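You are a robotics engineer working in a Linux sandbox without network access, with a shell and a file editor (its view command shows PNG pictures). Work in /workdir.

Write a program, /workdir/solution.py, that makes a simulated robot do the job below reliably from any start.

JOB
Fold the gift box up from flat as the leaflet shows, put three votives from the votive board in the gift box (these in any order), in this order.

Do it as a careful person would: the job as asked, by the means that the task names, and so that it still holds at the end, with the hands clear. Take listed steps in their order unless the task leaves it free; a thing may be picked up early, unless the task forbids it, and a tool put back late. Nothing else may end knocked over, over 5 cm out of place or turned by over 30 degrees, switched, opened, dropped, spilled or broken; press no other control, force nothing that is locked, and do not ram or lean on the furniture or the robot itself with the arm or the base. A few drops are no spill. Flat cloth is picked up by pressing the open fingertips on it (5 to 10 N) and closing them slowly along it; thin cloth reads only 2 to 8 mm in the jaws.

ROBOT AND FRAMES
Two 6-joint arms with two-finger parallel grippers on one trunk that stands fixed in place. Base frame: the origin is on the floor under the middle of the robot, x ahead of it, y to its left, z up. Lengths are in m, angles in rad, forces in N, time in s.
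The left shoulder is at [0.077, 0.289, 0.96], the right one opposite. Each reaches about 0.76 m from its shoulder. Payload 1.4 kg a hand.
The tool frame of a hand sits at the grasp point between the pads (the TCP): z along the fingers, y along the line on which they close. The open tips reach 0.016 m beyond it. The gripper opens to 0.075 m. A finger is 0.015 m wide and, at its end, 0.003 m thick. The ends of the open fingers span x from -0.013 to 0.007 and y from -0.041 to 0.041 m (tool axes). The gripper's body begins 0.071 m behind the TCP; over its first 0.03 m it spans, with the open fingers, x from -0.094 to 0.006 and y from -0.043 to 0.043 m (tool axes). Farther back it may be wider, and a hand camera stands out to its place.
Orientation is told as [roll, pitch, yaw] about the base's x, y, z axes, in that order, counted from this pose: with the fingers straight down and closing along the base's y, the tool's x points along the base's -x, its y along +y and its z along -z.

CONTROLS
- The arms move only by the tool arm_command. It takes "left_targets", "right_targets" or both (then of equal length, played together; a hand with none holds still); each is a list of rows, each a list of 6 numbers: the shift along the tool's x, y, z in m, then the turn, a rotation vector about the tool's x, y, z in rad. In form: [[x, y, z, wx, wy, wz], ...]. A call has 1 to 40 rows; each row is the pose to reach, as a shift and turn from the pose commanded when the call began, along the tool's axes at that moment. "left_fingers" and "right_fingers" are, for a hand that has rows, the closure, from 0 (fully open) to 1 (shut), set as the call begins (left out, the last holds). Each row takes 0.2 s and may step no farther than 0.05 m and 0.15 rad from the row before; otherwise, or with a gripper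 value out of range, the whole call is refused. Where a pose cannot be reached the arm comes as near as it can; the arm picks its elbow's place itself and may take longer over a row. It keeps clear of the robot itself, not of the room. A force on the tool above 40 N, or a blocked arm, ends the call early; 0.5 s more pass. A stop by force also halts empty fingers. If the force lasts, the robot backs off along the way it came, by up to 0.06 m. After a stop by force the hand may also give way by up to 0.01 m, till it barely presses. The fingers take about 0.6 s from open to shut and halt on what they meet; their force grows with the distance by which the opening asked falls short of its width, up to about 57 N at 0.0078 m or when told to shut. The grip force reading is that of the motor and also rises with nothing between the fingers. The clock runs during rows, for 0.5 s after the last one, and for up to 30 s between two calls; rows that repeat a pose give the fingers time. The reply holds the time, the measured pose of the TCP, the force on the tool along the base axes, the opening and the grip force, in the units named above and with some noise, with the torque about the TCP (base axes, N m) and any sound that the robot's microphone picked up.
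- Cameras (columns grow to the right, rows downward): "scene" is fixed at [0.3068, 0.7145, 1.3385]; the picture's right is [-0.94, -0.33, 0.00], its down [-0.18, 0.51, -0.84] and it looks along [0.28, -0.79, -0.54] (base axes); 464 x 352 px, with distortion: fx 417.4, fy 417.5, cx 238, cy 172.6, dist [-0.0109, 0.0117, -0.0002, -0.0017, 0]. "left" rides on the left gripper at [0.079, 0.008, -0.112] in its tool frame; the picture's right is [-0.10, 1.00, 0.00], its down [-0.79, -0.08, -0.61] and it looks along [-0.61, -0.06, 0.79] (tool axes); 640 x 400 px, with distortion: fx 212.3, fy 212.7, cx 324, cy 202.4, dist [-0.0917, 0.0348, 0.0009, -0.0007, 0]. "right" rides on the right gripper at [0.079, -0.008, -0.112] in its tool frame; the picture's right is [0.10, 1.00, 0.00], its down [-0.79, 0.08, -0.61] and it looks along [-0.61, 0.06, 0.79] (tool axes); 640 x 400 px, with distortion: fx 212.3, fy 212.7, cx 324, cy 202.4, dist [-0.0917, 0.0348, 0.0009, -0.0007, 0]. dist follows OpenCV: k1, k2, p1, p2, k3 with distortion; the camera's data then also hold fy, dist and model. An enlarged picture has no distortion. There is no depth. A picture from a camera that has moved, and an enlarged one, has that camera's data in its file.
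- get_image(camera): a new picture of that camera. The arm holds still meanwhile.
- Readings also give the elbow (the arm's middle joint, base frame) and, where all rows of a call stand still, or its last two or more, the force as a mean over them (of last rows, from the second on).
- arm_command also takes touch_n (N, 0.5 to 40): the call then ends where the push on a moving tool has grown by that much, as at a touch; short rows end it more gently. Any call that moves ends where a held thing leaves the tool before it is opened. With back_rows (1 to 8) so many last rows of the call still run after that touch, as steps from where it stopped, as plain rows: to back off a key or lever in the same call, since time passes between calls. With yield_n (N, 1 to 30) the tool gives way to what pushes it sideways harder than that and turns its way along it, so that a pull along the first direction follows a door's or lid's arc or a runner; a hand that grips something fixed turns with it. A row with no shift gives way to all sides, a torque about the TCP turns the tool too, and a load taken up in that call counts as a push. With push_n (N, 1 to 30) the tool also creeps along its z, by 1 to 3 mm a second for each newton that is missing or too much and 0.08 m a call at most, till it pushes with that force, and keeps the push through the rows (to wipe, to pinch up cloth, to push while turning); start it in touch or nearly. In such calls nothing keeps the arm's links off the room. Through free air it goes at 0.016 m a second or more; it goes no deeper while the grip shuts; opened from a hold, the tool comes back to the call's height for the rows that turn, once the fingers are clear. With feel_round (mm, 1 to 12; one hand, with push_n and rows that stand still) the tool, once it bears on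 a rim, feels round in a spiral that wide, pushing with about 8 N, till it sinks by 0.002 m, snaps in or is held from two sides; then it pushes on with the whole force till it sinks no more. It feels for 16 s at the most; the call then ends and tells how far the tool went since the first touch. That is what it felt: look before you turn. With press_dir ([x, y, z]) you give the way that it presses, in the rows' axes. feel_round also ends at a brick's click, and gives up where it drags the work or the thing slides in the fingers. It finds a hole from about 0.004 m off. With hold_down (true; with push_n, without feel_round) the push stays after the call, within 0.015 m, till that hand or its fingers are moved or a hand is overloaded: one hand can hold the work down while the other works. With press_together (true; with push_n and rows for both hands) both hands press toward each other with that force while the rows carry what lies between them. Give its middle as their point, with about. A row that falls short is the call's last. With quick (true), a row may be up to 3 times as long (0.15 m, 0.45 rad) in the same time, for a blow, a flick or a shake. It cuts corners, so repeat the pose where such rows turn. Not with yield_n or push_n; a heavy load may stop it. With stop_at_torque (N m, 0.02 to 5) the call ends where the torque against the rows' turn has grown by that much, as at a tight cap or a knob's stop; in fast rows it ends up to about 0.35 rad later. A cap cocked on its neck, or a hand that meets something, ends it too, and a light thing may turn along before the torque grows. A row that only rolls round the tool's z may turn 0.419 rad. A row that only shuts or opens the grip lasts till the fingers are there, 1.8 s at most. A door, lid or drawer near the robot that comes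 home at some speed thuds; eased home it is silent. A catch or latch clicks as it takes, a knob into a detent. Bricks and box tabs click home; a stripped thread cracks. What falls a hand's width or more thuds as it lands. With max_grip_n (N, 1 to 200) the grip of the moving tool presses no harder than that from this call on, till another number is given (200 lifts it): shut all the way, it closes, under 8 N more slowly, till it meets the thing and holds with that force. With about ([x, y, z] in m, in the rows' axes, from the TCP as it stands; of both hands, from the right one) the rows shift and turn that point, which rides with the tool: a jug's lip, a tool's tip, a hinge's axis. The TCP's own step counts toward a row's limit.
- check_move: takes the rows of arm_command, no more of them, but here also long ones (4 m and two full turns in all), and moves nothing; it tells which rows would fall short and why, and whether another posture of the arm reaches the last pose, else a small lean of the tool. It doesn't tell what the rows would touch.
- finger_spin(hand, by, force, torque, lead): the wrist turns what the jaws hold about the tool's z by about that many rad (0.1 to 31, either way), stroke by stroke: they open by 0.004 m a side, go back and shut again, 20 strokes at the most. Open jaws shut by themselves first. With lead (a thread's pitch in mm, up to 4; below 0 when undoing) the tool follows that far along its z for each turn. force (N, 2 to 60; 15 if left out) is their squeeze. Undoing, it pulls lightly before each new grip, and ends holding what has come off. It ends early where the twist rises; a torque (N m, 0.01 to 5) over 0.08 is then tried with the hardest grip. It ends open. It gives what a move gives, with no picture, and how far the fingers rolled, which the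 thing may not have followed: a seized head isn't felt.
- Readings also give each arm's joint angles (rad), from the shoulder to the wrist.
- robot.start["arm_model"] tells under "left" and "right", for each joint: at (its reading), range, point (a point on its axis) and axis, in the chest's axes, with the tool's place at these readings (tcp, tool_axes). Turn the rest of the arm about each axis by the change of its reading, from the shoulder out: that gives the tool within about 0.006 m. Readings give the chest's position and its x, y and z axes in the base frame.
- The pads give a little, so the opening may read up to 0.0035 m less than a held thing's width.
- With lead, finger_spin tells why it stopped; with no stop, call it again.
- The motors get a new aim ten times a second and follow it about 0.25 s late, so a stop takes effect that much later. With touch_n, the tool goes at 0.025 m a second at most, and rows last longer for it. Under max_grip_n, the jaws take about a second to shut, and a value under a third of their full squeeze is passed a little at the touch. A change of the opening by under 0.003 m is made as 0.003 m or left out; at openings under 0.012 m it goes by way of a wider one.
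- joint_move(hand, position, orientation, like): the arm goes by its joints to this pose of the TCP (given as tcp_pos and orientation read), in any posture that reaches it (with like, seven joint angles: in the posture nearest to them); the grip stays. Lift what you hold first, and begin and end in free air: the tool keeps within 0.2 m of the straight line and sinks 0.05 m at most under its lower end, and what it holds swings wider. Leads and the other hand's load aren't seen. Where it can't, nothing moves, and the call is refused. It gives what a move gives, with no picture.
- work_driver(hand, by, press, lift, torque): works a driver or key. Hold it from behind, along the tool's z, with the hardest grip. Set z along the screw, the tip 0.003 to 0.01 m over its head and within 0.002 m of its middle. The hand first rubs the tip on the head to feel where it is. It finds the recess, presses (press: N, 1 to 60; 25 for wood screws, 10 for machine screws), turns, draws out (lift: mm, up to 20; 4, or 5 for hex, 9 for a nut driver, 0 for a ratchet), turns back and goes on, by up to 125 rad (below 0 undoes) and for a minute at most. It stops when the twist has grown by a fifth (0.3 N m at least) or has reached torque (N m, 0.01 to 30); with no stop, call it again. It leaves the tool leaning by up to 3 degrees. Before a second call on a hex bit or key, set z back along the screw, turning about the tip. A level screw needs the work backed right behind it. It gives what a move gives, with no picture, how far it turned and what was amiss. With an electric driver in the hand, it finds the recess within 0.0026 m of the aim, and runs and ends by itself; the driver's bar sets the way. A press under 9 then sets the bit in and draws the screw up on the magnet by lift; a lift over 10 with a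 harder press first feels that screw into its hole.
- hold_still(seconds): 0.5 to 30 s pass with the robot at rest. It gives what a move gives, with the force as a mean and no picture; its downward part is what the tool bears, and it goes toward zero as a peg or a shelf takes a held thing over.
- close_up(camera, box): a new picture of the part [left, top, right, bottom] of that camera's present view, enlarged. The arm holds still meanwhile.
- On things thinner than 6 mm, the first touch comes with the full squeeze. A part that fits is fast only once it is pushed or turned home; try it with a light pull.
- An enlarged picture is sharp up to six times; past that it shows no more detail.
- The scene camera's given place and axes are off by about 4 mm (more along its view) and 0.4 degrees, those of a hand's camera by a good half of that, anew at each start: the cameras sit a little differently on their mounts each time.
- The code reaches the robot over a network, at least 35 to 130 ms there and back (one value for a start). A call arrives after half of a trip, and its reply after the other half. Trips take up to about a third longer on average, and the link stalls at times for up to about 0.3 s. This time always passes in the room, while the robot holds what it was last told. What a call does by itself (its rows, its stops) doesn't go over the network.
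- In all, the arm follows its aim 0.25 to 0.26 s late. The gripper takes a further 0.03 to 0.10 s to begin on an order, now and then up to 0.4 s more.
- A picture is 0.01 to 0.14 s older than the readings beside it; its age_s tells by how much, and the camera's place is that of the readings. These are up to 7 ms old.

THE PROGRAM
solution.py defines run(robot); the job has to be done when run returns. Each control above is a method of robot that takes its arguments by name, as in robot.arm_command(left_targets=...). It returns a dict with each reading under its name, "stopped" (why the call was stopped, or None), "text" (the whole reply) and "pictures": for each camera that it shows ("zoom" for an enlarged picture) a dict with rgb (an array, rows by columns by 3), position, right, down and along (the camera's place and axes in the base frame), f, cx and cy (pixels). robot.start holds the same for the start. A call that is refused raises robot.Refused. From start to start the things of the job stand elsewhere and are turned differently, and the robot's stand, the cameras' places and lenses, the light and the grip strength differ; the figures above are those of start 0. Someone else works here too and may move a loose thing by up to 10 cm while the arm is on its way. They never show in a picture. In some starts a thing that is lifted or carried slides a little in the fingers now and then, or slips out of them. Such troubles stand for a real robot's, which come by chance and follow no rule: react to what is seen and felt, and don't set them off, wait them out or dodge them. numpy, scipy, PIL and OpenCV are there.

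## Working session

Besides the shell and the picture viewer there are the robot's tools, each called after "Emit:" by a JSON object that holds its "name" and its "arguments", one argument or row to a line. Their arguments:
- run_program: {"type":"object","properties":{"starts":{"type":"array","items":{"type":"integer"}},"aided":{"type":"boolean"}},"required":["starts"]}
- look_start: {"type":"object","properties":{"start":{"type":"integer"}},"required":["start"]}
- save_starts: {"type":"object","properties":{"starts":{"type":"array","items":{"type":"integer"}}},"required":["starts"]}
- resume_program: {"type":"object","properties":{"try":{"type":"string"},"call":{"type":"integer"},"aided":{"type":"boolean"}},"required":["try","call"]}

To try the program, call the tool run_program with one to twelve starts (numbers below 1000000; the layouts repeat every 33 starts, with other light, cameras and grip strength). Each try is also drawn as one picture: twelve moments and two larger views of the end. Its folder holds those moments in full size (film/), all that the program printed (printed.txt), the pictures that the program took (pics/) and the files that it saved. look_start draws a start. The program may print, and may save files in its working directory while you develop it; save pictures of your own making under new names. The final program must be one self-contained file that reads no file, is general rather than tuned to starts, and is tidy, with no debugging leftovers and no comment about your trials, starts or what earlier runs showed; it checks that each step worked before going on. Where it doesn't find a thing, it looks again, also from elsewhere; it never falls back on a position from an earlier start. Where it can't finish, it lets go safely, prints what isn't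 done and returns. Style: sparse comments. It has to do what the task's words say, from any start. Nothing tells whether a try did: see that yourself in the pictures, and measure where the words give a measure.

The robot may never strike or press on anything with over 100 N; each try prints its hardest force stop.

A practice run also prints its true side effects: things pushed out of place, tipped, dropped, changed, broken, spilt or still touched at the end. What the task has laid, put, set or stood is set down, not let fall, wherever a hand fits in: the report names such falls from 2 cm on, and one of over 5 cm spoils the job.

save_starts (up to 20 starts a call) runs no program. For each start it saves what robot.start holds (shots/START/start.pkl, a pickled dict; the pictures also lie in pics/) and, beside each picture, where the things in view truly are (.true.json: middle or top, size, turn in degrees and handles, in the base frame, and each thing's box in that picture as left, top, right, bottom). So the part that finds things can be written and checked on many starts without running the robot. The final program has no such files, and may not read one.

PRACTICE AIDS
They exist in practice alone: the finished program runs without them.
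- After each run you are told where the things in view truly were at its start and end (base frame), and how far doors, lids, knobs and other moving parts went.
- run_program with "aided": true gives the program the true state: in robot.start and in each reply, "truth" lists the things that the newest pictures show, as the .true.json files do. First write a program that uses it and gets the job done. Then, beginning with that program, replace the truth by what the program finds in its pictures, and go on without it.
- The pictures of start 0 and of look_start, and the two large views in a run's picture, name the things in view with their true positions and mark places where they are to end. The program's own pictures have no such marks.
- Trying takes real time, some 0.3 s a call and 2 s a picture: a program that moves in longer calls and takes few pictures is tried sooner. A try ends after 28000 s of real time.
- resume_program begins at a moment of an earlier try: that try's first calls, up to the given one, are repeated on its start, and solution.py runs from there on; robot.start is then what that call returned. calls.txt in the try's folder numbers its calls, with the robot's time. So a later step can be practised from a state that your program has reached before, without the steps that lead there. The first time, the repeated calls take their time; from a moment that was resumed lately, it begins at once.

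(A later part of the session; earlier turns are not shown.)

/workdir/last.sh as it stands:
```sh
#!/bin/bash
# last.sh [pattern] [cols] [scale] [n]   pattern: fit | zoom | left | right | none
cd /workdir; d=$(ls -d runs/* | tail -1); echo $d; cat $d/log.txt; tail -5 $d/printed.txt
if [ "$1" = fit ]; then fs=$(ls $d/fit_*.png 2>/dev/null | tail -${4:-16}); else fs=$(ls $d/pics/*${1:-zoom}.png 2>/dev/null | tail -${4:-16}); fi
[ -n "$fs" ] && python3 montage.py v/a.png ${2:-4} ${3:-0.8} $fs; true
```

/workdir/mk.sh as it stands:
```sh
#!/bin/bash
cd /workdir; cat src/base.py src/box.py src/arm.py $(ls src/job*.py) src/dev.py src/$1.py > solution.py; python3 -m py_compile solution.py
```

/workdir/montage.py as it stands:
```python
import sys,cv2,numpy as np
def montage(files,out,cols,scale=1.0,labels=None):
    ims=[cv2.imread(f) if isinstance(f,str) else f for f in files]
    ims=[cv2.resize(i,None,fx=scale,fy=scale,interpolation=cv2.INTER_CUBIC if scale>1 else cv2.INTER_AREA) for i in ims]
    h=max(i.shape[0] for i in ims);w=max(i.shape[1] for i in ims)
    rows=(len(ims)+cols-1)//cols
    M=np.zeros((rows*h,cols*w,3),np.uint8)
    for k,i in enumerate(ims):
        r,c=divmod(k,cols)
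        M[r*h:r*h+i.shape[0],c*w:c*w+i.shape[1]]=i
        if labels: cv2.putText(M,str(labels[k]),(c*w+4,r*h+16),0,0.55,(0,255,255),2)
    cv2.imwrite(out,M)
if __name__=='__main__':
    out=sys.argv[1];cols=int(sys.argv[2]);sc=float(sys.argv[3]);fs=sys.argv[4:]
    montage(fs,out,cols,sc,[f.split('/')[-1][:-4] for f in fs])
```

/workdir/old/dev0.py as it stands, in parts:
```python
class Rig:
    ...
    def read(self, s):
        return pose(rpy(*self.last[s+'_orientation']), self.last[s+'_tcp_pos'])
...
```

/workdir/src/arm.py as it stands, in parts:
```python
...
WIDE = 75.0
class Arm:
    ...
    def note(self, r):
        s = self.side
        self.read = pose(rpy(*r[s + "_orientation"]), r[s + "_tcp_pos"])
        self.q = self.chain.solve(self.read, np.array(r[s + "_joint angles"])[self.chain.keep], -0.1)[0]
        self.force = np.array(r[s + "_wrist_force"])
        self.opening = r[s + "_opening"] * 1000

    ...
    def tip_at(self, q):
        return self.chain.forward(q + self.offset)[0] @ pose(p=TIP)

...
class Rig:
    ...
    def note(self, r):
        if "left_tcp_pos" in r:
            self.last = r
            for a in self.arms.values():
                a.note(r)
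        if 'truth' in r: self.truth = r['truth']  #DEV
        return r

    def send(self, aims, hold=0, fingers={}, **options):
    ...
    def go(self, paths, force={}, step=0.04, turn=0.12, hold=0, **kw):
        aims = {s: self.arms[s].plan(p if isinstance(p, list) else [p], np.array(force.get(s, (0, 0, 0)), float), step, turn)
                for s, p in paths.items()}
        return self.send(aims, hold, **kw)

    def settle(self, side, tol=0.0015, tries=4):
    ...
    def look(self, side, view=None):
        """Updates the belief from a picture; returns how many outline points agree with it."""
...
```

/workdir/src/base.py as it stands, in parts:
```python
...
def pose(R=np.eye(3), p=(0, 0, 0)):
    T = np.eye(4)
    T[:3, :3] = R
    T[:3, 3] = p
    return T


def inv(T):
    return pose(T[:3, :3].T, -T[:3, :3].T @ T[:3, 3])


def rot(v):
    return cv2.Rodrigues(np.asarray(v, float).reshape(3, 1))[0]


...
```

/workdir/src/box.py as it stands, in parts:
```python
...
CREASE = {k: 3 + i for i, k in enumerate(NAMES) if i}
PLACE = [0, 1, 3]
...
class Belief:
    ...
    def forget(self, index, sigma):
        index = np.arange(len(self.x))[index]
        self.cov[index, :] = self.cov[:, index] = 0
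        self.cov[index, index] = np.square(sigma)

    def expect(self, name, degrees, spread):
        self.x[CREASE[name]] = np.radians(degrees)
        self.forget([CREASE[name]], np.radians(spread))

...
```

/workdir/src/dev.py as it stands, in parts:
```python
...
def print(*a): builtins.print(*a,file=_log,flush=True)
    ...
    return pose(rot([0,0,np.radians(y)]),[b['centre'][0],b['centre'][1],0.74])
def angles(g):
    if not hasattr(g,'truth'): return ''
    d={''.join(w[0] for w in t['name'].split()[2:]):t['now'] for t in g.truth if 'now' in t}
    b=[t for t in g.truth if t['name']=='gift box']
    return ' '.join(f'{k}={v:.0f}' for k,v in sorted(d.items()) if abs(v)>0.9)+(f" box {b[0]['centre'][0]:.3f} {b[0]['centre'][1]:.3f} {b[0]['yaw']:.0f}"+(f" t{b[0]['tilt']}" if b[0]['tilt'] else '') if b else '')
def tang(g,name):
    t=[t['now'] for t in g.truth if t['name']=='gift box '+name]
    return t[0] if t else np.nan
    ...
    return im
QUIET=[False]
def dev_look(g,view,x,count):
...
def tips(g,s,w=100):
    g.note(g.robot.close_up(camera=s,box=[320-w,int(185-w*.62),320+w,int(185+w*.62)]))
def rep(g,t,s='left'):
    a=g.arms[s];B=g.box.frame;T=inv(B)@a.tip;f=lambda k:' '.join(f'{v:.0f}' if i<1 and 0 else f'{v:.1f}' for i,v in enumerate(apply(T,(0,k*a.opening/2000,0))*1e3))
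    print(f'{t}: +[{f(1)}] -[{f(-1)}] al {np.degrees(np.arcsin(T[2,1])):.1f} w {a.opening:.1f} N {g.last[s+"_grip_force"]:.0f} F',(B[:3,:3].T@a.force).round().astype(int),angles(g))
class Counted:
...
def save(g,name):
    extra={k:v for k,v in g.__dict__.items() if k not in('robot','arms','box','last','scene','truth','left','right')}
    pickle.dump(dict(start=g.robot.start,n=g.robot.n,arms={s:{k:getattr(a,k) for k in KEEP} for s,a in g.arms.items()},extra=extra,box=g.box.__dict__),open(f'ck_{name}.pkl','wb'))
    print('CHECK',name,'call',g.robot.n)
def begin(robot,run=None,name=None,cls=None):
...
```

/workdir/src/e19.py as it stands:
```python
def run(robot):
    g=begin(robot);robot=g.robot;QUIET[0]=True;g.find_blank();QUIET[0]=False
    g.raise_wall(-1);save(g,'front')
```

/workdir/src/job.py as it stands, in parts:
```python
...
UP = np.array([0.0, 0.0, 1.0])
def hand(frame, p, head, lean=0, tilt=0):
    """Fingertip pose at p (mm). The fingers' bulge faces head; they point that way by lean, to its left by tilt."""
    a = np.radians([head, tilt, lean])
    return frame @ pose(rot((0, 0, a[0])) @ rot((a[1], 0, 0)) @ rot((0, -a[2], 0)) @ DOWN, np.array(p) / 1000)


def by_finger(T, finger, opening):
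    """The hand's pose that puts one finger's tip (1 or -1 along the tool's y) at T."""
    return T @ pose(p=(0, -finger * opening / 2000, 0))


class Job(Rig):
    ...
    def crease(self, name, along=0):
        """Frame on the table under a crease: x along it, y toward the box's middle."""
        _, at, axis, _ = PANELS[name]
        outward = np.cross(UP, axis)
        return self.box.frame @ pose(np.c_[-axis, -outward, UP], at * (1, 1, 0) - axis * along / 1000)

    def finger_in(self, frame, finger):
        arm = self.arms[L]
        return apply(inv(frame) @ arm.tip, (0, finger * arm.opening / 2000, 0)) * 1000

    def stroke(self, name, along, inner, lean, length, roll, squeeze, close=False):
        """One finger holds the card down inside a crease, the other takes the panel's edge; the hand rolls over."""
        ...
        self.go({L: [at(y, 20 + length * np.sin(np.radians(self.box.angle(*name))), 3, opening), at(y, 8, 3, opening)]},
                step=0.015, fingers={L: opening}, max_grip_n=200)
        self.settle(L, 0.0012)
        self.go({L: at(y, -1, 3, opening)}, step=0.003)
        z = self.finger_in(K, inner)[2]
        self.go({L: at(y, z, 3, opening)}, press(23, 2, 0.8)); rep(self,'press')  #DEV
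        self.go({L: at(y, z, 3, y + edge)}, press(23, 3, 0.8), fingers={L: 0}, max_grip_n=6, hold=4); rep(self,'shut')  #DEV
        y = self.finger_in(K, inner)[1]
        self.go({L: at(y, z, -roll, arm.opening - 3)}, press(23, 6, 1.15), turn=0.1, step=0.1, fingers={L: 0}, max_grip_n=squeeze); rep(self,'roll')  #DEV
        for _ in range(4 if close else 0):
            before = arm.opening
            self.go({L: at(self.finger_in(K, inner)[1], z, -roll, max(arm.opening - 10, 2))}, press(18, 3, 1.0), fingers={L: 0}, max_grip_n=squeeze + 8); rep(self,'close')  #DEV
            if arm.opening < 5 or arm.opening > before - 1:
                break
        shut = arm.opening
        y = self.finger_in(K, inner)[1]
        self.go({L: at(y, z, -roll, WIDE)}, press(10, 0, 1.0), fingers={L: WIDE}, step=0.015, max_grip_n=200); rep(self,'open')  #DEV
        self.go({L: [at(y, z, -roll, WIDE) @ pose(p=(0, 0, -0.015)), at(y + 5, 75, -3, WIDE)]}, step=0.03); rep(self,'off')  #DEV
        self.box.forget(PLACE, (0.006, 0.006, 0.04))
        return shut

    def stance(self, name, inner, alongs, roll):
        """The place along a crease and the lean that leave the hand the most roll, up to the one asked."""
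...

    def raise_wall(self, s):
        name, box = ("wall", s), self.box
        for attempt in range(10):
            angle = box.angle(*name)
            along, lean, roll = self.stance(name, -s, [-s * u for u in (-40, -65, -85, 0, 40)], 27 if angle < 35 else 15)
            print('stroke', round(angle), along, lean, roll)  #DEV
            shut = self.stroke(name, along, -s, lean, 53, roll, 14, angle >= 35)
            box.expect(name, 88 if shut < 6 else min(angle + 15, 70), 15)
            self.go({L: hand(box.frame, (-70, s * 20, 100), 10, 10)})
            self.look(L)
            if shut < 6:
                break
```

View /workdir/v/a.png

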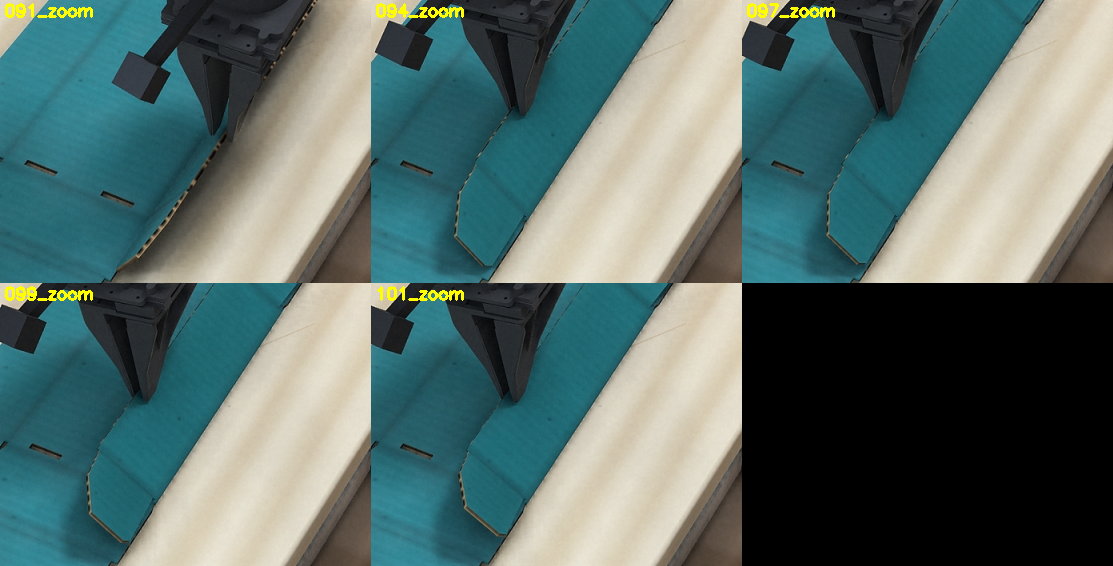

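```bash
cd /workdir
python3 - <<'E'
s=open('src/job.py').read()
s=s[:s.index("    def raise_wall")]
s+='''    def grip(self, side, newtons, below):
        """Shuts the jaws where they are and waits until they stop."""
        arm = self.arms[side]
        for _ in range(4):
            before = arm.opening
            self.send({side: [arm.aim]}, 4, {side: 0}, max_grip_n=newtons)
            if arm.opening < below or arm.opening > before - 0.5:
                break
        return arm.opening

    def overfold(self, name, along, inner, lean, length, peak, tilt):
        """Takes a half raised panel by its edge, presses it over, and brings it back upright, still held."""
        arm, K = self.arms[L], self.crease(name, along)
        angle, radius = np.radians(self.box.angle(*name) - 2), length - 8

        def at(y, z, tilt):
            return hand(K, (0, y, z), 90 - 90 * inner, lean, inner * tilt)

        def arc(degrees):
            return at(-radius * np.cos(np.radians(degrees)), 1 + radius * np.sin(np.radians(degrees)), -tilt)

        def press(down, inward):
            return {L: K[:3, 1] * inward - UP * down}

        y, z = -radius * np.cos(angle), length * np.sin(angle) - 8
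        self.go({L: [at(y, z + 35, 0), at(y, z, 0)]}, fingers={L: 30}, step=0.015, max_grip_n=200)
        self.settle(L)
        self.grip(L, 20, 4); rep(self,'pinch')  #DEV
        self.go({L: arc(85)}, press(8, 3), step=0.008); rep(self,'up')  #DEV
        self.go({L: [arc(110), arc(130)]}, press(14, 5), step=0.008, fingers={L: 0}, max_grip_n=12); rep(self,'over')  #DEV
        for down in (20, 25, 29):
            self.go({L: arc(peak)}, press(down, 4), step=0.008, fingers={L: 0}, max_grip_n=8); rep(self,'down')  #DEV
            if self.finger_in(K, -inner)[2] < 3 + radius * np.sin(np.radians(peak)):
                break
        self.go({L: [arc(125), arc(100), at(-2, radius + 3, 0)]}, press(3, 0), step=0.012, fingers={L: 0}, max_grip_n=15); rep(self,'back')  #DEV
        return inv(self.box.frame) @ at(-2, radius + 3, 0)

    def set_down(self, held, frame):
        """Slides the box, held by the hand at the box-frame pose held, to frame and lets go."""
        arm, box = self.arms[L], self.box
        self.go({L: frame @ held}, step=0.015, turn=0.06)
        self.settle(L, 0.003); rep(self,'moved')  #DEV
        T = arm.tip @ inv(held)
        box.x[PLACE] = T[0, 3], T[1, 3], np.arctan2(T[1, 0], T[0, 0])
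        box.forget(PLACE, (0.01, 0.01, 0.07))
        self.go({L: arm.tip_at(arm.goal)}, fingers={L: 35}, max_grip_n=200)
        self.go({L: pose(p=(0, 0, 0.04)) @ arm.tip_at(arm.goal)})

    def raise_wall(self, s, frame):
        name, box = ("wall", s), self.box
        alongs = [-s * u for u in (-40, -65, -85, 0, 40)]
        for attempt in range(10):
            angle = box.angle(*name)
            if angle > 80:
                break
            along, lean, roll = self.stance(name, -s, alongs, 15 if angle > 50 else 27)
            print('stroke', round(angle), along, lean, roll)  #DEV
            if angle > 50:
                self.set_down(self.overfold(name, along, -s, lean, 53, 150, roll), frame)
                box.expect(name, 83, 10)
                for e in (-1, 1):
                    box.expect(("ear", s, e), -8, 8)
            else:
                self.stroke(name, along, -s, lean, 53, roll, 16, angle >= 35)
                box.expect(name, min(angle + 15, 60), 15)
            self.go({L: hand(box.frame, (-70, s * 20, 100), 10, 10)})
            self.look(L)
'''
open('src/job.py','w').write(s)
s=open('src/dev.py').read()
s=s.replace("QUIET=[False]","QUIET=[False];MUTE=set()").replace("def rep(g,t,s='left'):\n","def rep(g,t,s='left'):\n    if t in MUTE: return\n")
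open('src/dev.py','w').write(s)
E
cat > src/e21.py <<'E'
def run(robot):
    g=begin(robot,'033','w60');robot=g.robot;MUTE.update(['press','shut','open','off'])
    F=pose(rot((0,0,-np.pi/2)),(0.39,0.19,g.box.x[2]))
    g.raise_wall(-1,F);save(g,'front')
    g.raise_wall(1,F);save(g,'walls')
E
./mk.sh e21
```

```text
(no output)
```

Emit:
{"name": "resume_program", "arguments": {
  "try": "033_start12",
  "call": 69,
  "aided": true
}}

```text
start 12: the program ran to its end; ended at 254 s after 118 calls; force stops 0; side effects: none; picture: runs/034_start12/film.png
truly, at the start (base frame, m): gift box middle [0.442, 0.194, 0.741], turned -88.0 degrees; votive middle [0.404, -0.104, 0.769], turned -88.0 degrees; gift box inside top [0.446, 0.194, 0.743], turned -88.0 degrees; votive middle [0.578, -0.098, 0.769], turned -88.0 degrees; votive middle [0.491, -0.101, 0.769], turned -88.0 degrees; gift box front wall middle [0.359, 0.191, 0.741], turned to -0.0 degrees (shut 90.0, open 0.0); gift box right front ear middle [0.365, 0.066, 0.741], turned to -0.0 degrees (shut 90.0, open 0.0); gift box left front ear middle [0.355, 0.315, 0.741], turned to -0.0 degrees (shut 90.0, open 0.0); gift box right outer wall middle [0.447, 0.064, 0.741], turned to 0.0 degrees (shut 90.0, open 0.0); gift box right wall top middle [0.449, 0.034, 0.741], turned to -0.0 degrees (shut 90.0, open 0.0); gift box left outer wall middle [0.436, 0.324, 0.741], turned to 0.0 degrees (shut 90.0, open 0.0); gift box right inner wall middle [0.45, 0.005, 0.741], turned to -0.0 degrees (shut 90.0, open 0.0); gift box left wall top middle [0.435, 0.354, 0.741], turned to -0.0 degrees (shut 90.0, open 0.0); gift box back wall middle [0.525, 0.198, 0.741], turned to -0.0 degrees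 (shut 90.0, open 0.0); gift box left inner wall middle [0.434, 0.383, 0.741], turned to -0.0 degrees (shut 90.0, open 0.0); gift box right back ear middle [0.529, 0.073, 0.741], turned to -0.0 degrees (shut 90.0, open 0.0)
truly, at the end (base frame, m): gift box middle [0.274, 0.371, 0.001], turned -87.0 degrees; votive middle [0.404, -0.104, 0.769], turned -88.0 degrees; gift box inside top [0.278, 0.371, 0.003], turned -87.0 degrees; votive middle [0.578, -0.098, 0.769], turned -88.0 degrees; votive middle [0.491, -0.101, 0.769], turned -88.0 degrees; mailing box middle [0.523, 0.532, 0.762], turned 177.0 degrees; votive board middle [0.491, -0.101, 0.743], turned -88.0 degrees; gift box leaflet middle [0.757, 0.077, 0.873], turned -92.0 degrees
truly, parts that move: gift box front wall turns from 90 (shut) to 0 (open) degrees: -0 at the start, -0 to 147.8 on the way, 81.7 at the end; gift box right front ear turns from 90 (shut) to 0 (open) degrees: -0 at the start, -22.7 to -0 on the way, -8.9 at the end; gift box left front ear turns from 90 (shut) to 0 (open) degrees: -0 at the start, -22.7 to -0 on the way, -8.9 at the end; gift box right outer wall turns from 90 (shut) to 0 (open) degrees: 0 at the start, 0 to 0.6 on the way, 0.4 at the end; gift box right wall top turns from 90 (shut) to 0 (open) degrees: -0 at the start, -0 to 0.2 on the way, 0.2 at the end; gift box left outer wall turns from 90 (shut) to 0 (open) degrees: 0 at the start, 0 to 0.6 on the way, 0.1 at the end; gift box right inner wall turns from 90 (shut) to 0 (open) degrees: -0 at the start, -0 to -0 on the way, -0 at the end; gift box left wall top turns from 90 (shut) to 0 (open) degrees: -0 at the start, -0 to 0.1 on the way, 0.1 at the end
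```

```bash
cd /workdir; ./last.sh fit 3 0.6
```

```text
runs/034_start12
stroke 60 -40 3 15
pinch: +[-39.9 -72.4 38.7] -[-39.9 -78.9 38.6] al 1.4 w 6.5 N 19 F [0 0 7] fw=65 box 0.453 0.194 -88
up: +[-38.4 -36.8 39.2] -[-38.4 -39.2 39.6] al -10.2 w 2.4 N 19 F [-1 -3  5] fw=100 box 0.462 0.193 -88
over: +[-38.9 -25.7 35.2] -[-38.9 -29.7 36.3] al -14.6 w 4.1 N 13 F [ 2 -6 14] fw=113 box 0.462 0.193 -88
down: +[-38.0 -8.5 23.3] -[-38.0 -19.0 25.9] al -14.0 w 10.8 N 14 F [ 2 -4 20] fw=137 box 0.462 0.193 -88
down: +[-37.9 -6.2 21.0] -[-38.0 -17.6 23.8] al -13.7 w 11.8 N 12 F [ 2 -3 25] fw=140 lfe=-5 rfe=-5 box 0.462 0.193 -88
  TEXT stopped in row 5 (left hand): the held thing left the tool; the commanded pose is now the measured one
back: +[-40.3 -45.1 35.2] -[-40.3 -47.9 35.9] al -15.1 w 2.9 N 14 F [ 1  3 -1] bw=1 fw=102 box 0.457 0.193 -88 t3
moved: +[-40.4 -125.6 47.0] -[-40.6 -128.2 47.0] al 0.2 w 2.6 N 13 F [-1  2  0] bw=1 fw=83 box 0.378 0.186 -91 t7
  look#84 l 101 0.393 0.189 0.744 -90.7 w-=76 e-+=-8~8 | T bw=1 fw=73 box 0.380 0.186 -92
stroke 76 -40 3 15
pinch: +[-39.6 -61.8 46.4] -[-39.6 -64.2 46.4] al 1.0 w 2.4 N 19 F [0 0 0] bw=1 fw=86 box 0.381 0.186 -91
up: +[-39.1 -43.4 44.3] -[-39.0 -45.7 44.8] al -11.2 w 2.4 N 20 F [ 0 -4  8] bw=1 fw=105 box 0.383 0.185 -92
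over: +[-39.2 -15.6 29.3] -[-39.2 -21.6 30.7] al -12.9 w 6.2 N 11 F [ 0 -6 10] bw=1 fw=139 lfe=-4 rfe=-4 box 0.383 0.185 -92
down: +[-38.8 -13.3 25.5] -[-38.8 -19.6 27.1] al -14.7 w 6.5 N 12 F [ 1 -4 24] bw=1 fw=143 lfe=-11 rfe=-11 box 0.383 0.185 -92
down: +[-38.8 -11.1 22.5] -[-38.8 -17.6 24.2] al -14.5 w 6.7 N 12 F [ 0 -3 24] bw=1 fw=148 lfe=-23 rfe=-23 box 0.383 0.185 -92
back: +[-38.4 -56.9 48.4] -[-38.4 -59.3 48.4] al -0.2 w 2.4 N 12 F [0 1 5] bw=1 fw=89 lfe=-9 rfe=-9 box 0.383 0.185 -92
moved: +[-39.9 -58.3 48.8] -[-39.9 -60.7 48.7] al 0.6 w 2.4 N 12 F [0 2 0] bw=1 fw=89 lfe=-9 rfe=-9 box 0.382 0.185 -91
  look#99 l 102 0.395 0.188 0.744 -89.6 w-=86 e--=-9 e-+=-8~8 | T bw=1 fw=83 lfe=-9 rfe=-9 box 0.382 0.186 -91
CHECK front call 99
stroke 0 40 3 27
roll: +[-39.9 63.2 12.8] -[-40.2 30.4 -0.8] al 22.5 w 35.5 N 0 F [ 1  4 23] fw=83 lfe=-9 rfe=-9 box 0.373 0.185 -91
  look#110 l 110 0.382 0.190 0.744 -89.2 w-=86 e--=-9 e-+=-8~8 w+=3~2 | T fw=83 lfe=-9 rfe=-9 box 0.364 0.186 -90
stroke 3 40 3 27
roll: +[-40.1 61.3 11.2] -[-40.3 34.0 0.1] al 22.0 w 29.5 N 0 F [ 1  5 22] fw=82 lfe=-9 rfe=-9 box 0.354 0.186 -91
  look#123 l 74 0.364 0.191 0.743 -88.9 w-=86 e--=-9 e-+=-8~8 w+=40~3 | T fw=82 lfe=-9 rfe=-9 box 0.346 0.186 -90
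stroke 40 40 3 27
roll: +[-39.2 58.5 12.5] -[-39.6 25.3 -1.0] al 22.1 w 35.8 N 0 F [ 1  4 23] fw=82 lfe=-9 rfe=-9 box 0.335 0.185 -90
close: +[-38.7 35.6 6.7] -[-38.8 22.6 0.5] al 25.3 w 14.4 N 0 F [ 1  3 17] fw=82 lfe=-9 rfe=-9 box 0.332 0.185 -90
close: +[-38.5 18.0 -0.2] -[-38.5 18.0 -0.2] al 25.7 w 0.0 N 40 F [ 0  6 12] fw=82 lfe=-9 rfe=-9 box 0.329 0.185 -90
  look#135 l 42 0.359 0.189 0.743 -87.7 w-=86 e--=-9 e-+=-8~8 w+=75~5 | T fw=82 lfe=-9 rfe=-9 box 0.320 0.185 -89
stroke 75 40 3 15
pinch: +[-40.6 67.8 43.3] -[-40.6 67.8 43.3] al -0.5 w 0.0 N 0 F [ 1 -1  1] fw=82 lfe=-9 rfe=-9 box 0.320 0.185 -89
up: +[-49.1 -1.4 17.4] -[-49.1 -1.4 17.4] al 1.8 w 0.0 N 0 F [0 2 0] fw=82 lfe=-9 rfe=-9 box 0.320 0.185 -89
over: +[-61.2 -63.1 2.1] -[-61.2 -63.1 2.1] al -3.8 w 0.0 N 0 F [ 0  2 -1] fw=82 lfe=-9 rfe=-9 box 0.320 0.185 -89
down: +[-64.7 -87.2 -12.6] -[-64.7 -87.2 -12.6] al -6.2 w 0.0 N 0 F [0 0 0] fw=82 lfe=-9 rfe=-9 box 0.305 0.185 -89 t27
back: +[-37.6 60.4 43.1] -[-37.6 60.4 43.1] al 0.6 w 0.0 N 0 F [-1 -2  0] fw=82 lfe=-9 rfe=-9 box 0.312 0.182 -91
moved: +[-35.6 91.5 50.1] -[-35.6 91.5 50.1] al 0.1 w 0.0 N 0 F [ 0 -2 -1] fw=82 lfe=-9 rfe=-9 box 0.312 0.182 -91
  look#150 l 58 0.333 0.188 0.743 -89.6 w-=85 e--=-9 e-+=-11 w+=34~3 e++=-13~3 | T fw=82 lfe=-9 rfe=-9 box 0.312 0.182 -91
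stroke 34 40 3 27
roll: +[-40.9 57.3 12.2] -[-41.3 22.1 -1.9] al 21.8 w 37.9 N 0 F [ 2  2 22] fw=82 lfe=-9 rfe=-9 box 0.302 0.181 -91
  look#161 l 72 0.319 0.186 0.743 -88.8 w-=85 e--=-9 e-+=-12 w+=42~2 e+-=-3~2 e++=-13~2 | T fw=82 lfe=-9 rfe=-9 box 0.296 0.182 -90
stroke 42 40 3 27
roll: +[-41.0 56.5 12.2] -[-41.4 23.3 -1.2] al 22.0 w 35.8 N 0 F [ 2  4 22] fw=82 lfe=-9 rfe=-9 box 0.285 0.181 -90
close: +[-40.2 20.9 0.4] -[-40.2 20.9 0.4] al 24.4 w 0.0 N 40 F [ 1  4 11] fw=82 lfe=-9 rfe=-9 box 0.282 0.182 -90
  TEXT heard: thud, thud
  look#172 l 0 0.319 0.186 0.743 -88.8 w-=85 e--=-9 e-+=-12 w+=192~15 e+-=-3~2 e++=-13~2 | T  box 0.274 0.371 -87
stroke 57 40 3 15
pinch: +[-40.6 81.3 34.7] -[-40.6 81.3 34.7] al -0.3 w 0.0 N 0 F [0 1 0]  box 0.274 0.371 -87
up: +[-51.4 2.3 21.4] -[-51.4 2.3 21.4] al 2.7 w 0.0 N 0 F [ 1  2 -1]  box 0.274 0.371 -87
over: +[-63.5 -59.3 7.6] -[-63.5 -59.3 7.6] al -2.7 w 0.0 N 0 F [ 1  2 -1]  box 0.274 0.371 -87
down: +[-67.0 -81.7 -7.2] -[-67.0 -81.7 -7.2] al -4.9 w 0.0 N 0 F [0 0 1]  box 0.274 0.371 -87
back: +[-39.2 60.0 42.5] -[-39.2 60.0 42.5] al 0.5 w 0.0 N 0 F [-1 -2  0]  box 0.274 0.371 -87
moved: +[-41.2 130.1 50.7] -[-41.2 130.1 50.7] al 0.4 w 0.0 N 0 F [ 0 -3  1]  box 0.274 0.371 -87
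  look#187 l 0 0.186 -0.025 0.743 -90.0 w-=85 e--=-9 e-+=-12 w+=163~10 | T  box 0.274 0.371 -87
CHECK walls call 187
```

```bash
cd /workdir; cat > src/e22.py <<'E'
def run(robot):
    g=begin(robot,'034','front');robot=g.robot
    go=g.go
    def go2(*a,**k):
        r=go(*a,**k);rep(g,'.');tips(g,L);return r
    g.go=go2
    g.stroke(('wall',1),40,-1,3,53,27,16)
E
./mk.sh e22
```

```text
(no output)
```

Emit:
{"name": "resume_program", "arguments": {
  "try": "034_start12",
  "call": 99,
  "aided": true
}}

```text
start 12: the program ran to its end; ended at 150 s after 16 calls; force stops 0; side effects: none; picture: runs/035_start12/film.png
truly, at the start (base frame, m): gift box middle [0.442, 0.194, 0.741], turned -88.0 degrees; votive middle [0.404, -0.104, 0.769], turned -88.0 degrees; gift box inside top [0.446, 0.194, 0.743], turned -88.0 degrees; votive middle [0.578, -0.098, 0.769], turned -88.0 degrees; votive middle [0.491, -0.101, 0.769], turned -88.0 degrees; gift box front wall middle [0.359, 0.191, 0.741], turned to -0.0 degrees (shut 90.0, open 0.0); gift box right front ear middle [0.365, 0.066, 0.741], turned to -0.0 degrees (shut 90.0, open 0.0); gift box left front ear middle [0.355, 0.315, 0.741], turned to -0.0 degrees (shut 90.0, open 0.0); gift box right outer wall middle [0.447, 0.064, 0.741], turned to 0.0 degrees (shut 90.0, open 0.0); gift box right wall top middle [0.449, 0.034, 0.741], turned to -0.0 degrees (shut 90.0, open 0.0); gift box left outer wall middle [0.436, 0.324, 0.741], turned to 0.0 degrees (shut 90.0, open 0.0); gift box right inner wall middle [0.45, 0.005, 0.741], turned to -0.0 degrees (shut 90.0, open 0.0); gift box left wall top middle [0.435, 0.354, 0.741], turned to -0.0 degrees (shut 90.0, open 0.0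); gift box back wall middle [0.525, 0.198, 0.741], turned to -0.0 degrees (shut 90.0, open 0.0); gift box left inner wall middle [0.434, 0.383, 0.741], turned to -0.0 degrees (shut 90.0, open 0.0); gift box right back ear middle [0.529, 0.073, 0.741], turned to -0.0 degrees (shut 90.0, open 0.0)
truly, at the end (base frame, m): gift box middle [0.362, 0.185, 0.741], turned -90.0 degrees; votive middle [0.404, -0.104, 0.769], turned -88.0 degrees; gift box inside top [0.366, 0.185, 0.743], turned -90.0 degrees; votive middle [0.578, -0.098, 0.769], turned -88.0 degrees; votive middle [0.491, -0.101, 0.769], turned -88.0 degrees; gift box back wall middle [0.445, 0.184, 0.742], turned to 0.3 degrees (shut 90.0, open 0.0); gift box left back ear middle [0.444, 0.309, 0.742], turned to 0.0 degrees (shut 90.0, open 0.0); gift box left outer wall middle [0.363, 0.315, 0.742], turned to 0.1 degrees (shut 90.0, open 0.0); gift box front wall middle [0.302, 0.185, 0.768], turned to 82.6 degrees (shut 90.0, open 0.0); gift box left wall top middle [0.363, 0.345, 0.742], turned to 0.0 degrees (shut 90.0, open 0.0); gift box left front ear middle [0.299, 0.31, 0.766], turned to -9.0 degrees (shut 90.0, open 0.0); gift box right back ear middle [0.442, 0.06, 0.742], turned to 0.0 degrees (shut 90.0, open 0.0); gift box left inner wall middle [0.363, 0.374, 0.742], turned to 0.0 degrees (shut 90.0, open 0.0); gift box right outer wall middle [0.361, 0.055, 0.742], turned to 0.2 degrees (shut 90.0, open 0.0); gift box right front ear middle [0.297, 0.061, 0.766], turned to -9.0 degrees (shut 90.0, open 0.0); gift box right wall top middle [0.36, 0.025, 0.742], turned to 0.0 degrees (shut 90.0, open 0.0)
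truly, parts that move: gift box front wall turns from 90 (shut) to 0 (open) degrees: -0 at the start, -0 to 147.8 on the way, 82.6 at the end; gift box right front ear turns from 90 (shut) to 0 (open) degrees: -0 at the start, -22.7 to -0 on the way, -9 at the end; gift box left front ear turns from 90 (shut) to 0 (open) degrees: -0 at the start, -22.7 to -0 on the way, -9 at the end; gift box right outer wall turns from 90 (shut) to 0 (open) degrees: 0 at the start, 0 to 0.2 on the way, 0.2 at the end; gift box right wall top turns from 90 (shut) to 0 (open) degrees: -0 at the start, -0 to -0 on the way, 0 at the end; gift box left outer wall turns from 90 (shut) to 0 (open) degrees: 0 at the start, 0 to 0.1 on the way, 0.1 at the end; gift box right inner wall turns from 90 (shut) to 0 (open) degrees: -0 at the start, -0 to -0 on the way, -0 at the end; gift box left wall top turns from 90 (shut) to 0 (open) degrees: -0 at the start, -0 to -0 on the way, 0 at the end
```

```bash
cd /workdir; ./last.sh zoom 3 0.6
```

```text
runs/035_start12
.: +[-40.6 113.0 5.6] -[-40.8 38.7 9.5] al -3.0 w 74.4 N 0 F [-1 -1  0] bw=1 fw=83 lfe=-9 rfe=-9 box 0.382 0.186 -91
.: +[-39.8 116.3 1.4] -[-40.2 42.0 4.5] al -2.4 w 74.4 N 0 F [0 0 4] bw=1 fw=83 lfe=-9 rfe=-9 box 0.382 0.186 -91
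.: +[-38.7 115.1 -0.4] -[-39.2 40.9 3.0] al -2.6 w 74.2 N 0 F [-1 -3 17] bw=1 fw=83 lfe=-9 rfe=-9 box 0.382 0.186 -91
press: +[-38.7 115.1 -0.4] -[-39.2 40.9 3.0] al -2.6 w 74.2 N 0 F [-1 -3 17] bw=1 fw=83 lfe=-9 rfe=-9 box 0.382 0.186 -91
.: +[-39.0 104.7 -1.2] -[-39.4 45.3 1.5] al -2.6 w 59.5 N 21 F [ 1  3 21] bw=1 fw=83 lfe=-9 rfe=-9 box 0.383 0.186 -91
shut: +[-39.0 104.7 -1.2] -[-39.4 45.3 1.5] al -2.6 w 59.5 N 21 F [ 1  3 21] bw=1 fw=83 lfe=-9 rfe=-9 box 0.383 0.186 -91
.: +[-42.2 28.6 -1.9] -[-42.2 28.6 -1.9] al 19.1 w 0.0 N 39 F [ 3  0 24] fw=83 lfe=-9 rfe=-9 box 0.371 0.184 -91
roll: +[-42.2 28.6 -1.9] -[-42.2 28.6 -1.9] al 19.1 w 0.0 N 39 F [ 3  0 24] fw=83 lfe=-9 rfe=-9 box 0.371 0.184 -91
.: +[-38.3 94.0 36.3] -[-37.6 27.8 2.3] al 27.1 w 74.4 N 0 F [1 2 9] fw=83 lfe=-9 rfe=-9 box 0.365 0.184 -91
open: +[-38.3 94.0 36.3] -[-37.6 27.8 2.3] al 27.1 w 74.4 N 0 F [1 2 9] fw=83 lfe=-9 rfe=-9 box 0.365 0.184 -91
.: +[-36.7 108.8 83.5] -[-36.8 34.3 76.0] al 5.7 w 74.9 N 0 F [-1 -2  0] fw=83 lfe=-9 rfe=-9 box 0.362 0.185 -90
off: +[-36.7 108.8 83.5] -[-36.8 34.3 76.0] al 5.7 w 74.9 N 0 F [-1 -2  0] fw=83 lfe=-9 rfe=-9 box 0.362 0.185 -90
```

View /workdir/v/a.png

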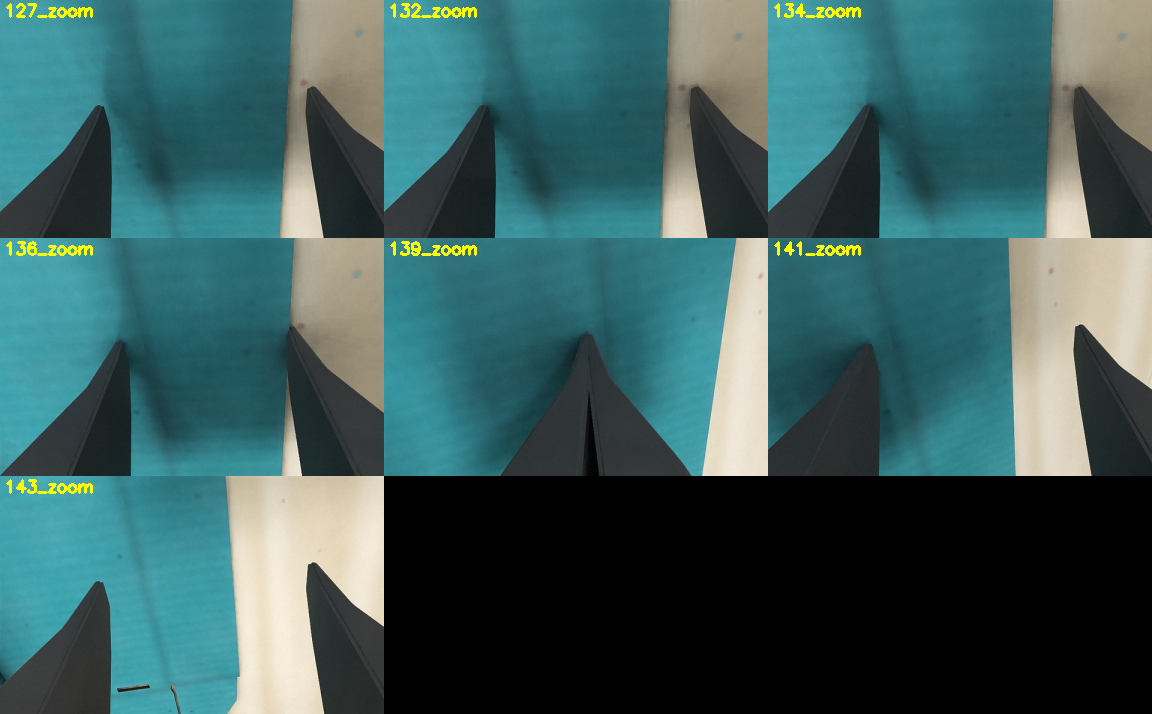

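```bash
cd /workdir; cat > src/e22.py <<'E'
def trial(g,name,along,inner,steps,P,H,N,turn,share=1.15,lean=3,y=15):
    arm,K=g.arms[L],g.crease(name,along);opening=74.5
    def at(y, z, tilt, opening): return by_finger(hand(K, (0, y, z), 90 - 90 * inner, lean, inner * tilt), inner, opening)
    def press(down, inward, share): return {L: np.r_[K[:3, 1] * inward - UP * down, 0, inner * (share - 0.5) * arm.opening / 1000, 0]}
    print('---',steps,P,H,N,turn,share)
    g.go({L:[at(y,20,3,opening),at(y,8,3,opening)]},step=0.015,fingers={L:opening},max_grip_n=200);g.settle(L,0.0012)
    g.go({L:at(y,-1,3,opening)},step=0.003);z=g.finger_in(K,inner)[2]
    g.go({L:at(y,z,3,opening)},press(P,2,0.8))
    g.go({L:at(y,z,3,y+53)},press(P,3,0.8),fingers={L:0},max_grip_n=6,hold=4);rep(g,'shut')
    y=g.finger_in(K,inner)[1]
    for r in steps:
        g.go({L:at(y,z,-r,arm.opening-1)},press(P,H,share),turn=turn,step=0.1,fingers={L:0},max_grip_n=N);rep(g,f'r{r}')
        if arm.opening<45: break
    y=g.finger_in(K,inner)[1]
    g.go({L:at(y,z+8,-r,WIDE)},fingers={L:WIDE},step=0.015,max_grip_n=200)
    g.box.forget(PLACE,(0.01,0.01,0.04));g.box.expect(name,0,1)
    g.go({L:hand(g.box.frame,(-70,20,100),10,10)});g.look(L)
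def run(robot):
    g=begin(robot,'034','front');robot=g.robot;QUIET[0]=True
    n=('wall',1)
    trial(g,n,40,-1,[-3,0,3,6,10],23,6,16,0.03)
    trial(g,n,40,-1,[10],23,6,16,0.03)
    trial(g,n,40,-1,[10],23,6,16,0.1)
    trial(g,n,40,-1,[10],28,6,16,0.1)
E
sed -i 's/for k,v in sorted(d.items()) if abs(v)>0.9)/for k,v in sorted(d.items()) if abs(v)>0.9 and k not in HIDE)/; s/^def angles(g):/HIDE=set()\ndef angles(g):/' src/dev.py
sed -i 's/QUIET\[0\]=True$/QUIET[0]=True;HIDE.update(["fw","lfe","rfe"])/' src/e22.py
./mk.sh e22
```

```text
(no output)
```

Emit:
{"name": "resume_program", "arguments": {
  "try": "034_start12",
  "call": 99,
  "aided": true
}}

```text
start 12: the program ran to its end; ended at 198 s after 50 calls; force stops 0; side effects: none; picture: runs/036_start12/film.png
truly, at the start (base frame, m): gift box middle [0.442, 0.194, 0.741], turned -88.0 degrees; votive middle [0.404, -0.104, 0.769], turned -88.0 degrees; gift box inside top [0.446, 0.194, 0.743], turned -88.0 degrees; votive middle [0.578, -0.098, 0.769], turned -88.0 degrees; votive middle [0.491, -0.101, 0.769], turned -88.0 degrees; gift box front wall middle [0.359, 0.191, 0.741], turned to -0.0 degrees (shut 90.0, open 0.0); gift box right front ear middle [0.365, 0.066, 0.741], turned to -0.0 degrees (shut 90.0, open 0.0); gift box left front ear middle [0.355, 0.315, 0.741], turned to -0.0 degrees (shut 90.0, open 0.0); gift box right outer wall middle [0.447, 0.064, 0.741], turned to 0.0 degrees (shut 90.0, open 0.0); gift box right wall top middle [0.449, 0.034, 0.741], turned to -0.0 degrees (shut 90.0, open 0.0); gift box left outer wall middle [0.436, 0.324, 0.741], turned to 0.0 degrees (shut 90.0, open 0.0); gift box right inner wall middle [0.45, 0.005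, 0.741], turned to -0.0 degrees (shut 90.0, open 0.0); gift box left wall top middle [0.435, 0.354, 0.741], turned to -0.0 degrees (shut 90.0, open 0.0); gift box back wall middle [0.525, 0.198, 0.741], turned to -0.0 degrees (shut 90.0, open 0.0); gift box left inner wall middle [0.434, 0.383, 0.741], turned to -0.0 degrees (shut 90.0, open 0.0); gift box right back ear middle [0.529, 0.073, 0.741], turned to -0.0 degrees (shut 90.0, open 0.0)
truly, at the end (base frame, m): gift box middle [0.344, 0.187, 0.741], turned -88.0 degrees; votive middle [0.404, -0.104, 0.769], turned -88.0 degrees; gift box inside top [0.348, 0.187, 0.743], turned -88.0 degrees; votive middle [0.578, -0.098, 0.769], turned -88.0 degrees; votive middle [0.491, -0.101, 0.769], turned -88.0 degrees; gift box left outer wall middle [0.339, 0.317, 0.742], turned to 0.0 degrees (shut 90.0, open 0.0); gift box left back ear middle [0.421, 0.315, 0.742], turned to 0.0 degrees (shut 90.0, open 0.0); gift box left front ear middle [0.276, 0.309, 0.766], turned to -9.0 degrees (shut 90.0, open 0.0); gift box back wall middle [0.427, 0.19, 0.742], turned to 0.8 degrees (shut 90.0, open 0.0); gift box front wall middle [0.284, 0.185, 0.768], turned to 82.4 degrees (shut 90.0, open 0.0); gift box left wall top middle [0.338, 0.347, 0.742], turned to 0.0 degrees (shut 90.0, open 0.0); gift box left inner wall middle [0.337, 0.376, 0.742], turned to 0.0 degrees (shut 90.0, open 0.0); gift box right back ear middle [0.43, 0.066, 0.742], turned to 0.0 degrees (shut 90.0, open 0.0); gift box right outer wall middle [0.349, 0.057, 0.742], turned to 0.2 degrees (shut 90.0, open 0.0); gift box right front ear middle [0.285, 0.061, 0.766], turned to -9.0 degrees (shut 90.0, open 0.0); gift box right wall top middle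 [0.35, 0.027, 0.742], turned to 0.0 degrees (shut 90.0, open 0.0)
truly, parts that move: gift box front wall turns from 90 (shut) to 0 (open) degrees: -0 at the start, -0 to 83 on the way, 82.4 at the end; gift box right front ear turns from 90 (shut) to 0 (open) degrees: -0 at the start, -9 to -0 on the way, -9 at the end; gift box left front ear turns from 90 (shut) to 0 (open) degrees: -0 at the start, -9 to -0 on the way, -9 at the end; gift box right outer wall turns from 90 (shut) to 0 (open) degrees: 0 at the start, 0 to 0.2 on the way, 0.2 at the end; gift box right wall top turns from 90 (shut) to 0 (open) degrees: -0 at the start, -0 to -0 on the way, 0 at the end; gift box left outer wall turns from 90 (shut) to 0 (open) degrees: 0 at the start, 0 to 0.1 on the way, 0 at the end; gift box right inner wall turns from 90 (shut) to 0 (open) degrees: -0 at the start, -0 to -0 on the way, -0 at the end; gift box left wall top turns from 90 (shut) to 0 (open) degrees: -0 at the start, -0 to -0 on the way, 0 at the end
```

```bash
cd /workdir; ./last.sh none
```

```text
runs/036_start12
--- [-3, 0, 3, 6, 10] 23 6 16 0.03 1.15
shut: +[-39.2 104.0 -1.8] -[-39.7 45.3 1.1] al -2.8 w 58.8 N 8 F [ 2  3 22] bw=1 box 0.384 0.186 -91
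r-3: +[-39.1 102.2 -1.7] -[-39.6 43.6 1.4] al -3.0 w 58.6 N 15 F [ 1  6 20] bw=1 box 0.384 0.186 -91
r0: +[-39.6 101.5 0.8] -[-40.0 43.2 1.4] al -0.6 w 58.3 N 14 F [ 1  6 21] bw=4 box 0.384 0.186 -91
r3: +[-39.8 100.6 3.6] -[-40.1 42.3 1.1] al 2.5 w 58.3 N 14 F [ 0  7 21] bw=8 box 0.384 0.186 -91
r6: +[-39.9 100.1 6.5] -[-40.2 42.1 0.9] al 5.6 w 58.3 N 13 F [ 0  7 21] bw=11 box 0.384 0.186 -91
r10: +[-40.1 98.9 10.1] -[-40.4 41.9 0.6] al 9.4 w 57.8 N 15 F [ 0  8 20] bw=16 box 0.384 0.186 -91
--- [10] 23 6 16 0.03 1.15
shut: +[-38.5 102.5 -1.9] -[-39.0 45.5 1.0] al -2.9 w 57.1 N 15 F [ 1  4 22]  box 0.377 0.187 -90
r10: +[-39.8 97.4 9.8] -[-40.2 41.9 0.8] al 9.2 w 56.2 N 14 F [-1  9 19] bw=14 box 0.377 0.187 -90
--- [10] 23 6 16 0.1 1.15
shut: +[-38.8 101.7 -1.4] -[-38.6 45.8 1.3] al -2.8 w 55.9 N 7 F [ 0  2 21]  box 0.369 0.188 -90
r10: +[-40.8 37.7 0.2] -[-40.8 37.7 0.2] al 3.6 w 0.0 N 3 F [ 2  2 23] bw=2 box 0.362 0.187 -90
--- [10] 28 6 16 0.1 1.15
shut: +[-39.2 99.6 -3.4] -[-39.4 42.6 -0.4] al -3.0 w 57.1 N 4 F [ 1  3 26] bw=2 box 0.352 0.187 -89
r10: +[-40.2 94.6 8.5] -[-40.4 39.0 -0.3] al 9.1 w 56.4 N 17 F [ 1  8 24] bw=16 box 0.352 0.187 -89
```

```bash
cd /workdir
python3 - <<'E'
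s=open('src/job.py').read()
s=s.replace("press(23, 6, 1.15), turn=0.1, step=0.1,","press(25, 6, 1.15), turn=0.035, step=0.1,")
s=s.replace("15 if angle > 50 else 27)","15 if angle > 45 else 39)").replace("if angle > 50:","if angle > 45:")
s=s.replace("""            self.go({L: hand(box.frame, (-70, s * 20, 100), 10, 10)})
""","""            self.go({L: hand(box.frame, (-70, s * 20, 100), 10, 10)})
            sync(self)  #DEV
""")
s=s.replace("self.box.forget(PLACE, (0.006, 0.006, 0.04))","self.box.forget(PLACE, (0.012, 0.012, 0.06))")
open('src/job.py','w').write(s)
s=open('src/dev.py').read()
s+='''def tname(k):
    lr=lambda e:'left' if e<0 else 'right';fb=lambda s:'front' if s<0 else 'back'
    if k[0]=='wall': return fb(k[1])+' wall'
    if k[0]=='ear': return f'{lr(k[2])} {fb(k[1])} ear'
    return lr(k[1])+{'outer':' outer wall','top':' wall top','inner':' inner wall'}[k[0]]
FLIP=[False]
def sync(g,spread=2):
    g.note(g.robot.get_image(camera='scene'))
    for k in CREASE:
        t=tang(g,tname((k[0],)+tuple(-i for i in k[1:]) if FLIP[0] else k))
        if t==t: g.box.expect(k,t,spread)
'''
open('src/dev.py','w').write(s)
E
cat > src/e23.py <<'E'
def run(robot):
    g=begin(robot,'034','front');robot=g.robot;MUTE.update(['press','shut','open','off']);HIDE.update(["fw","lfe","rfe"])
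    F=pose(rot((0,0,-np.pi/2)),(0.41,0.18,g.box.x[2]))
    g.raise_wall(1,F);save(g,'walls')
    B=g.box.frame
    g.go({L:hand(B,(-200,0,150),10,0)})
    for p,h,l in (((150,-40,130),140,25),((110,-30,90),160,35)):
        g.go({R:hand(B,p,h,l)});g.look(R)
    save(g,'rcal')
E
./mk.sh e23
```

```text
(no output)
```

Emit:
{"name": "resume_program", "arguments": {
  "try": "034_start12",
  "call": 99,
  "aided": true
}}

```text
start 12: the program ran to its end; ended at 269 s after 92 calls; force stops 1, the hardest at 40 N; side effects: none; picture: runs/037_start12/film.png
truly, at the start (base frame, m): gift box middle [0.442, 0.194, 0.741], turned -88.0 degrees; votive middle [0.404, -0.104, 0.769], turned -88.0 degrees; gift box inside top [0.446, 0.194, 0.743], turned -88.0 degrees; votive middle [0.578, -0.098, 0.769], turned -88.0 degrees; votive middle [0.491, -0.101, 0.769], turned -88.0 degrees; gift box front wall middle [0.359, 0.191, 0.741], turned to -0.0 degrees (shut 90.0, open 0.0); gift box right front ear middle [0.365, 0.066, 0.741], turned to -0.0 degrees (shut 90.0, open 0.0); gift box left front ear middle [0.355, 0.315, 0.741], turned to -0.0 degrees (shut 90.0, open 0.0); gift box right outer wall middle [0.447, 0.064, 0.741], turned to 0.0 degrees (shut 90.0, open 0.0); gift box right wall top middle [0.449, 0.034, 0.741], turned to -0.0 degrees (shut 90.0, open 0.0); gift box left outer wall middle [0.436, 0.324, 0.741], turned to 0.0 degrees (shut 90.0, open 0.0); gift box right inner wall middle [0.45, 0.005, 0.741], turned to -0.0 degrees (shut 90.0, open 0.0); gift box left wall top middle [0.435, 0.354, 0.741], turned to -0.0 degrees (shut 90.0, open 0.0); gift box back wall middle [0.525, 0.198, 0.741], turned to -0.0 degrees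 (shut 90.0, open 0.0); gift box left inner wall middle [0.434, 0.383, 0.741], turned to -0.0 degrees (shut 90.0, open 0.0); gift box right back ear middle [0.529, 0.073, 0.741], turned to -0.0 degrees (shut 90.0, open 0.0)
truly, at the end (base frame, m): votive middle [0.404, -0.104, 0.769], turned -88.0 degrees; votive middle [0.578, -0.098, 0.769], turned -88.0 degrees; votive board middle [0.491, -0.101, 0.743], turned -88.0 degrees; mailing box middle [0.523, 0.532, 0.762], turned 177.0 degrees; gift box leaflet middle [0.757, 0.077, 0.873], turned -92.0 degrees
truly, parts that move: gift box front wall turns from 90 (shut) to 0 (open) degrees: -0 at the start, -0 to 83 on the way, 81.8 at the end; gift box right front ear turns from 90 (shut) to 0 (open) degrees: -0 at the start, -9 to -0 on the way, -9 at the end; gift box left front ear turns from 90 (shut) to 0 (open) degrees: -0 at the start, -9 to -0 on the way, -8.9 at the end; gift box right outer wall turns from 90 (shut) to 0 (open) degrees: 0 at the start, 0 to 0.6 on the way, -0 at the end; gift box right wall top turns from 90 (shut) to 0 (open) degrees: -0 at the start, -0 to -0 on the way, 0 at the end; gift box left outer wall turns from 90 (shut) to 0 (open) degrees: 0 at the start, 0 to 0.9 on the way, 0.1 at the end; gift box right inner wall turns from 90 (shut) to 0 (open) degrees: -0 at the start, -0 to -0 on the way, 0 at the end; gift box left wall top turns from 90 (shut) to 0 (open) degrees: -0 at the start, -0 to -0 on the way, -0 at the end
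```

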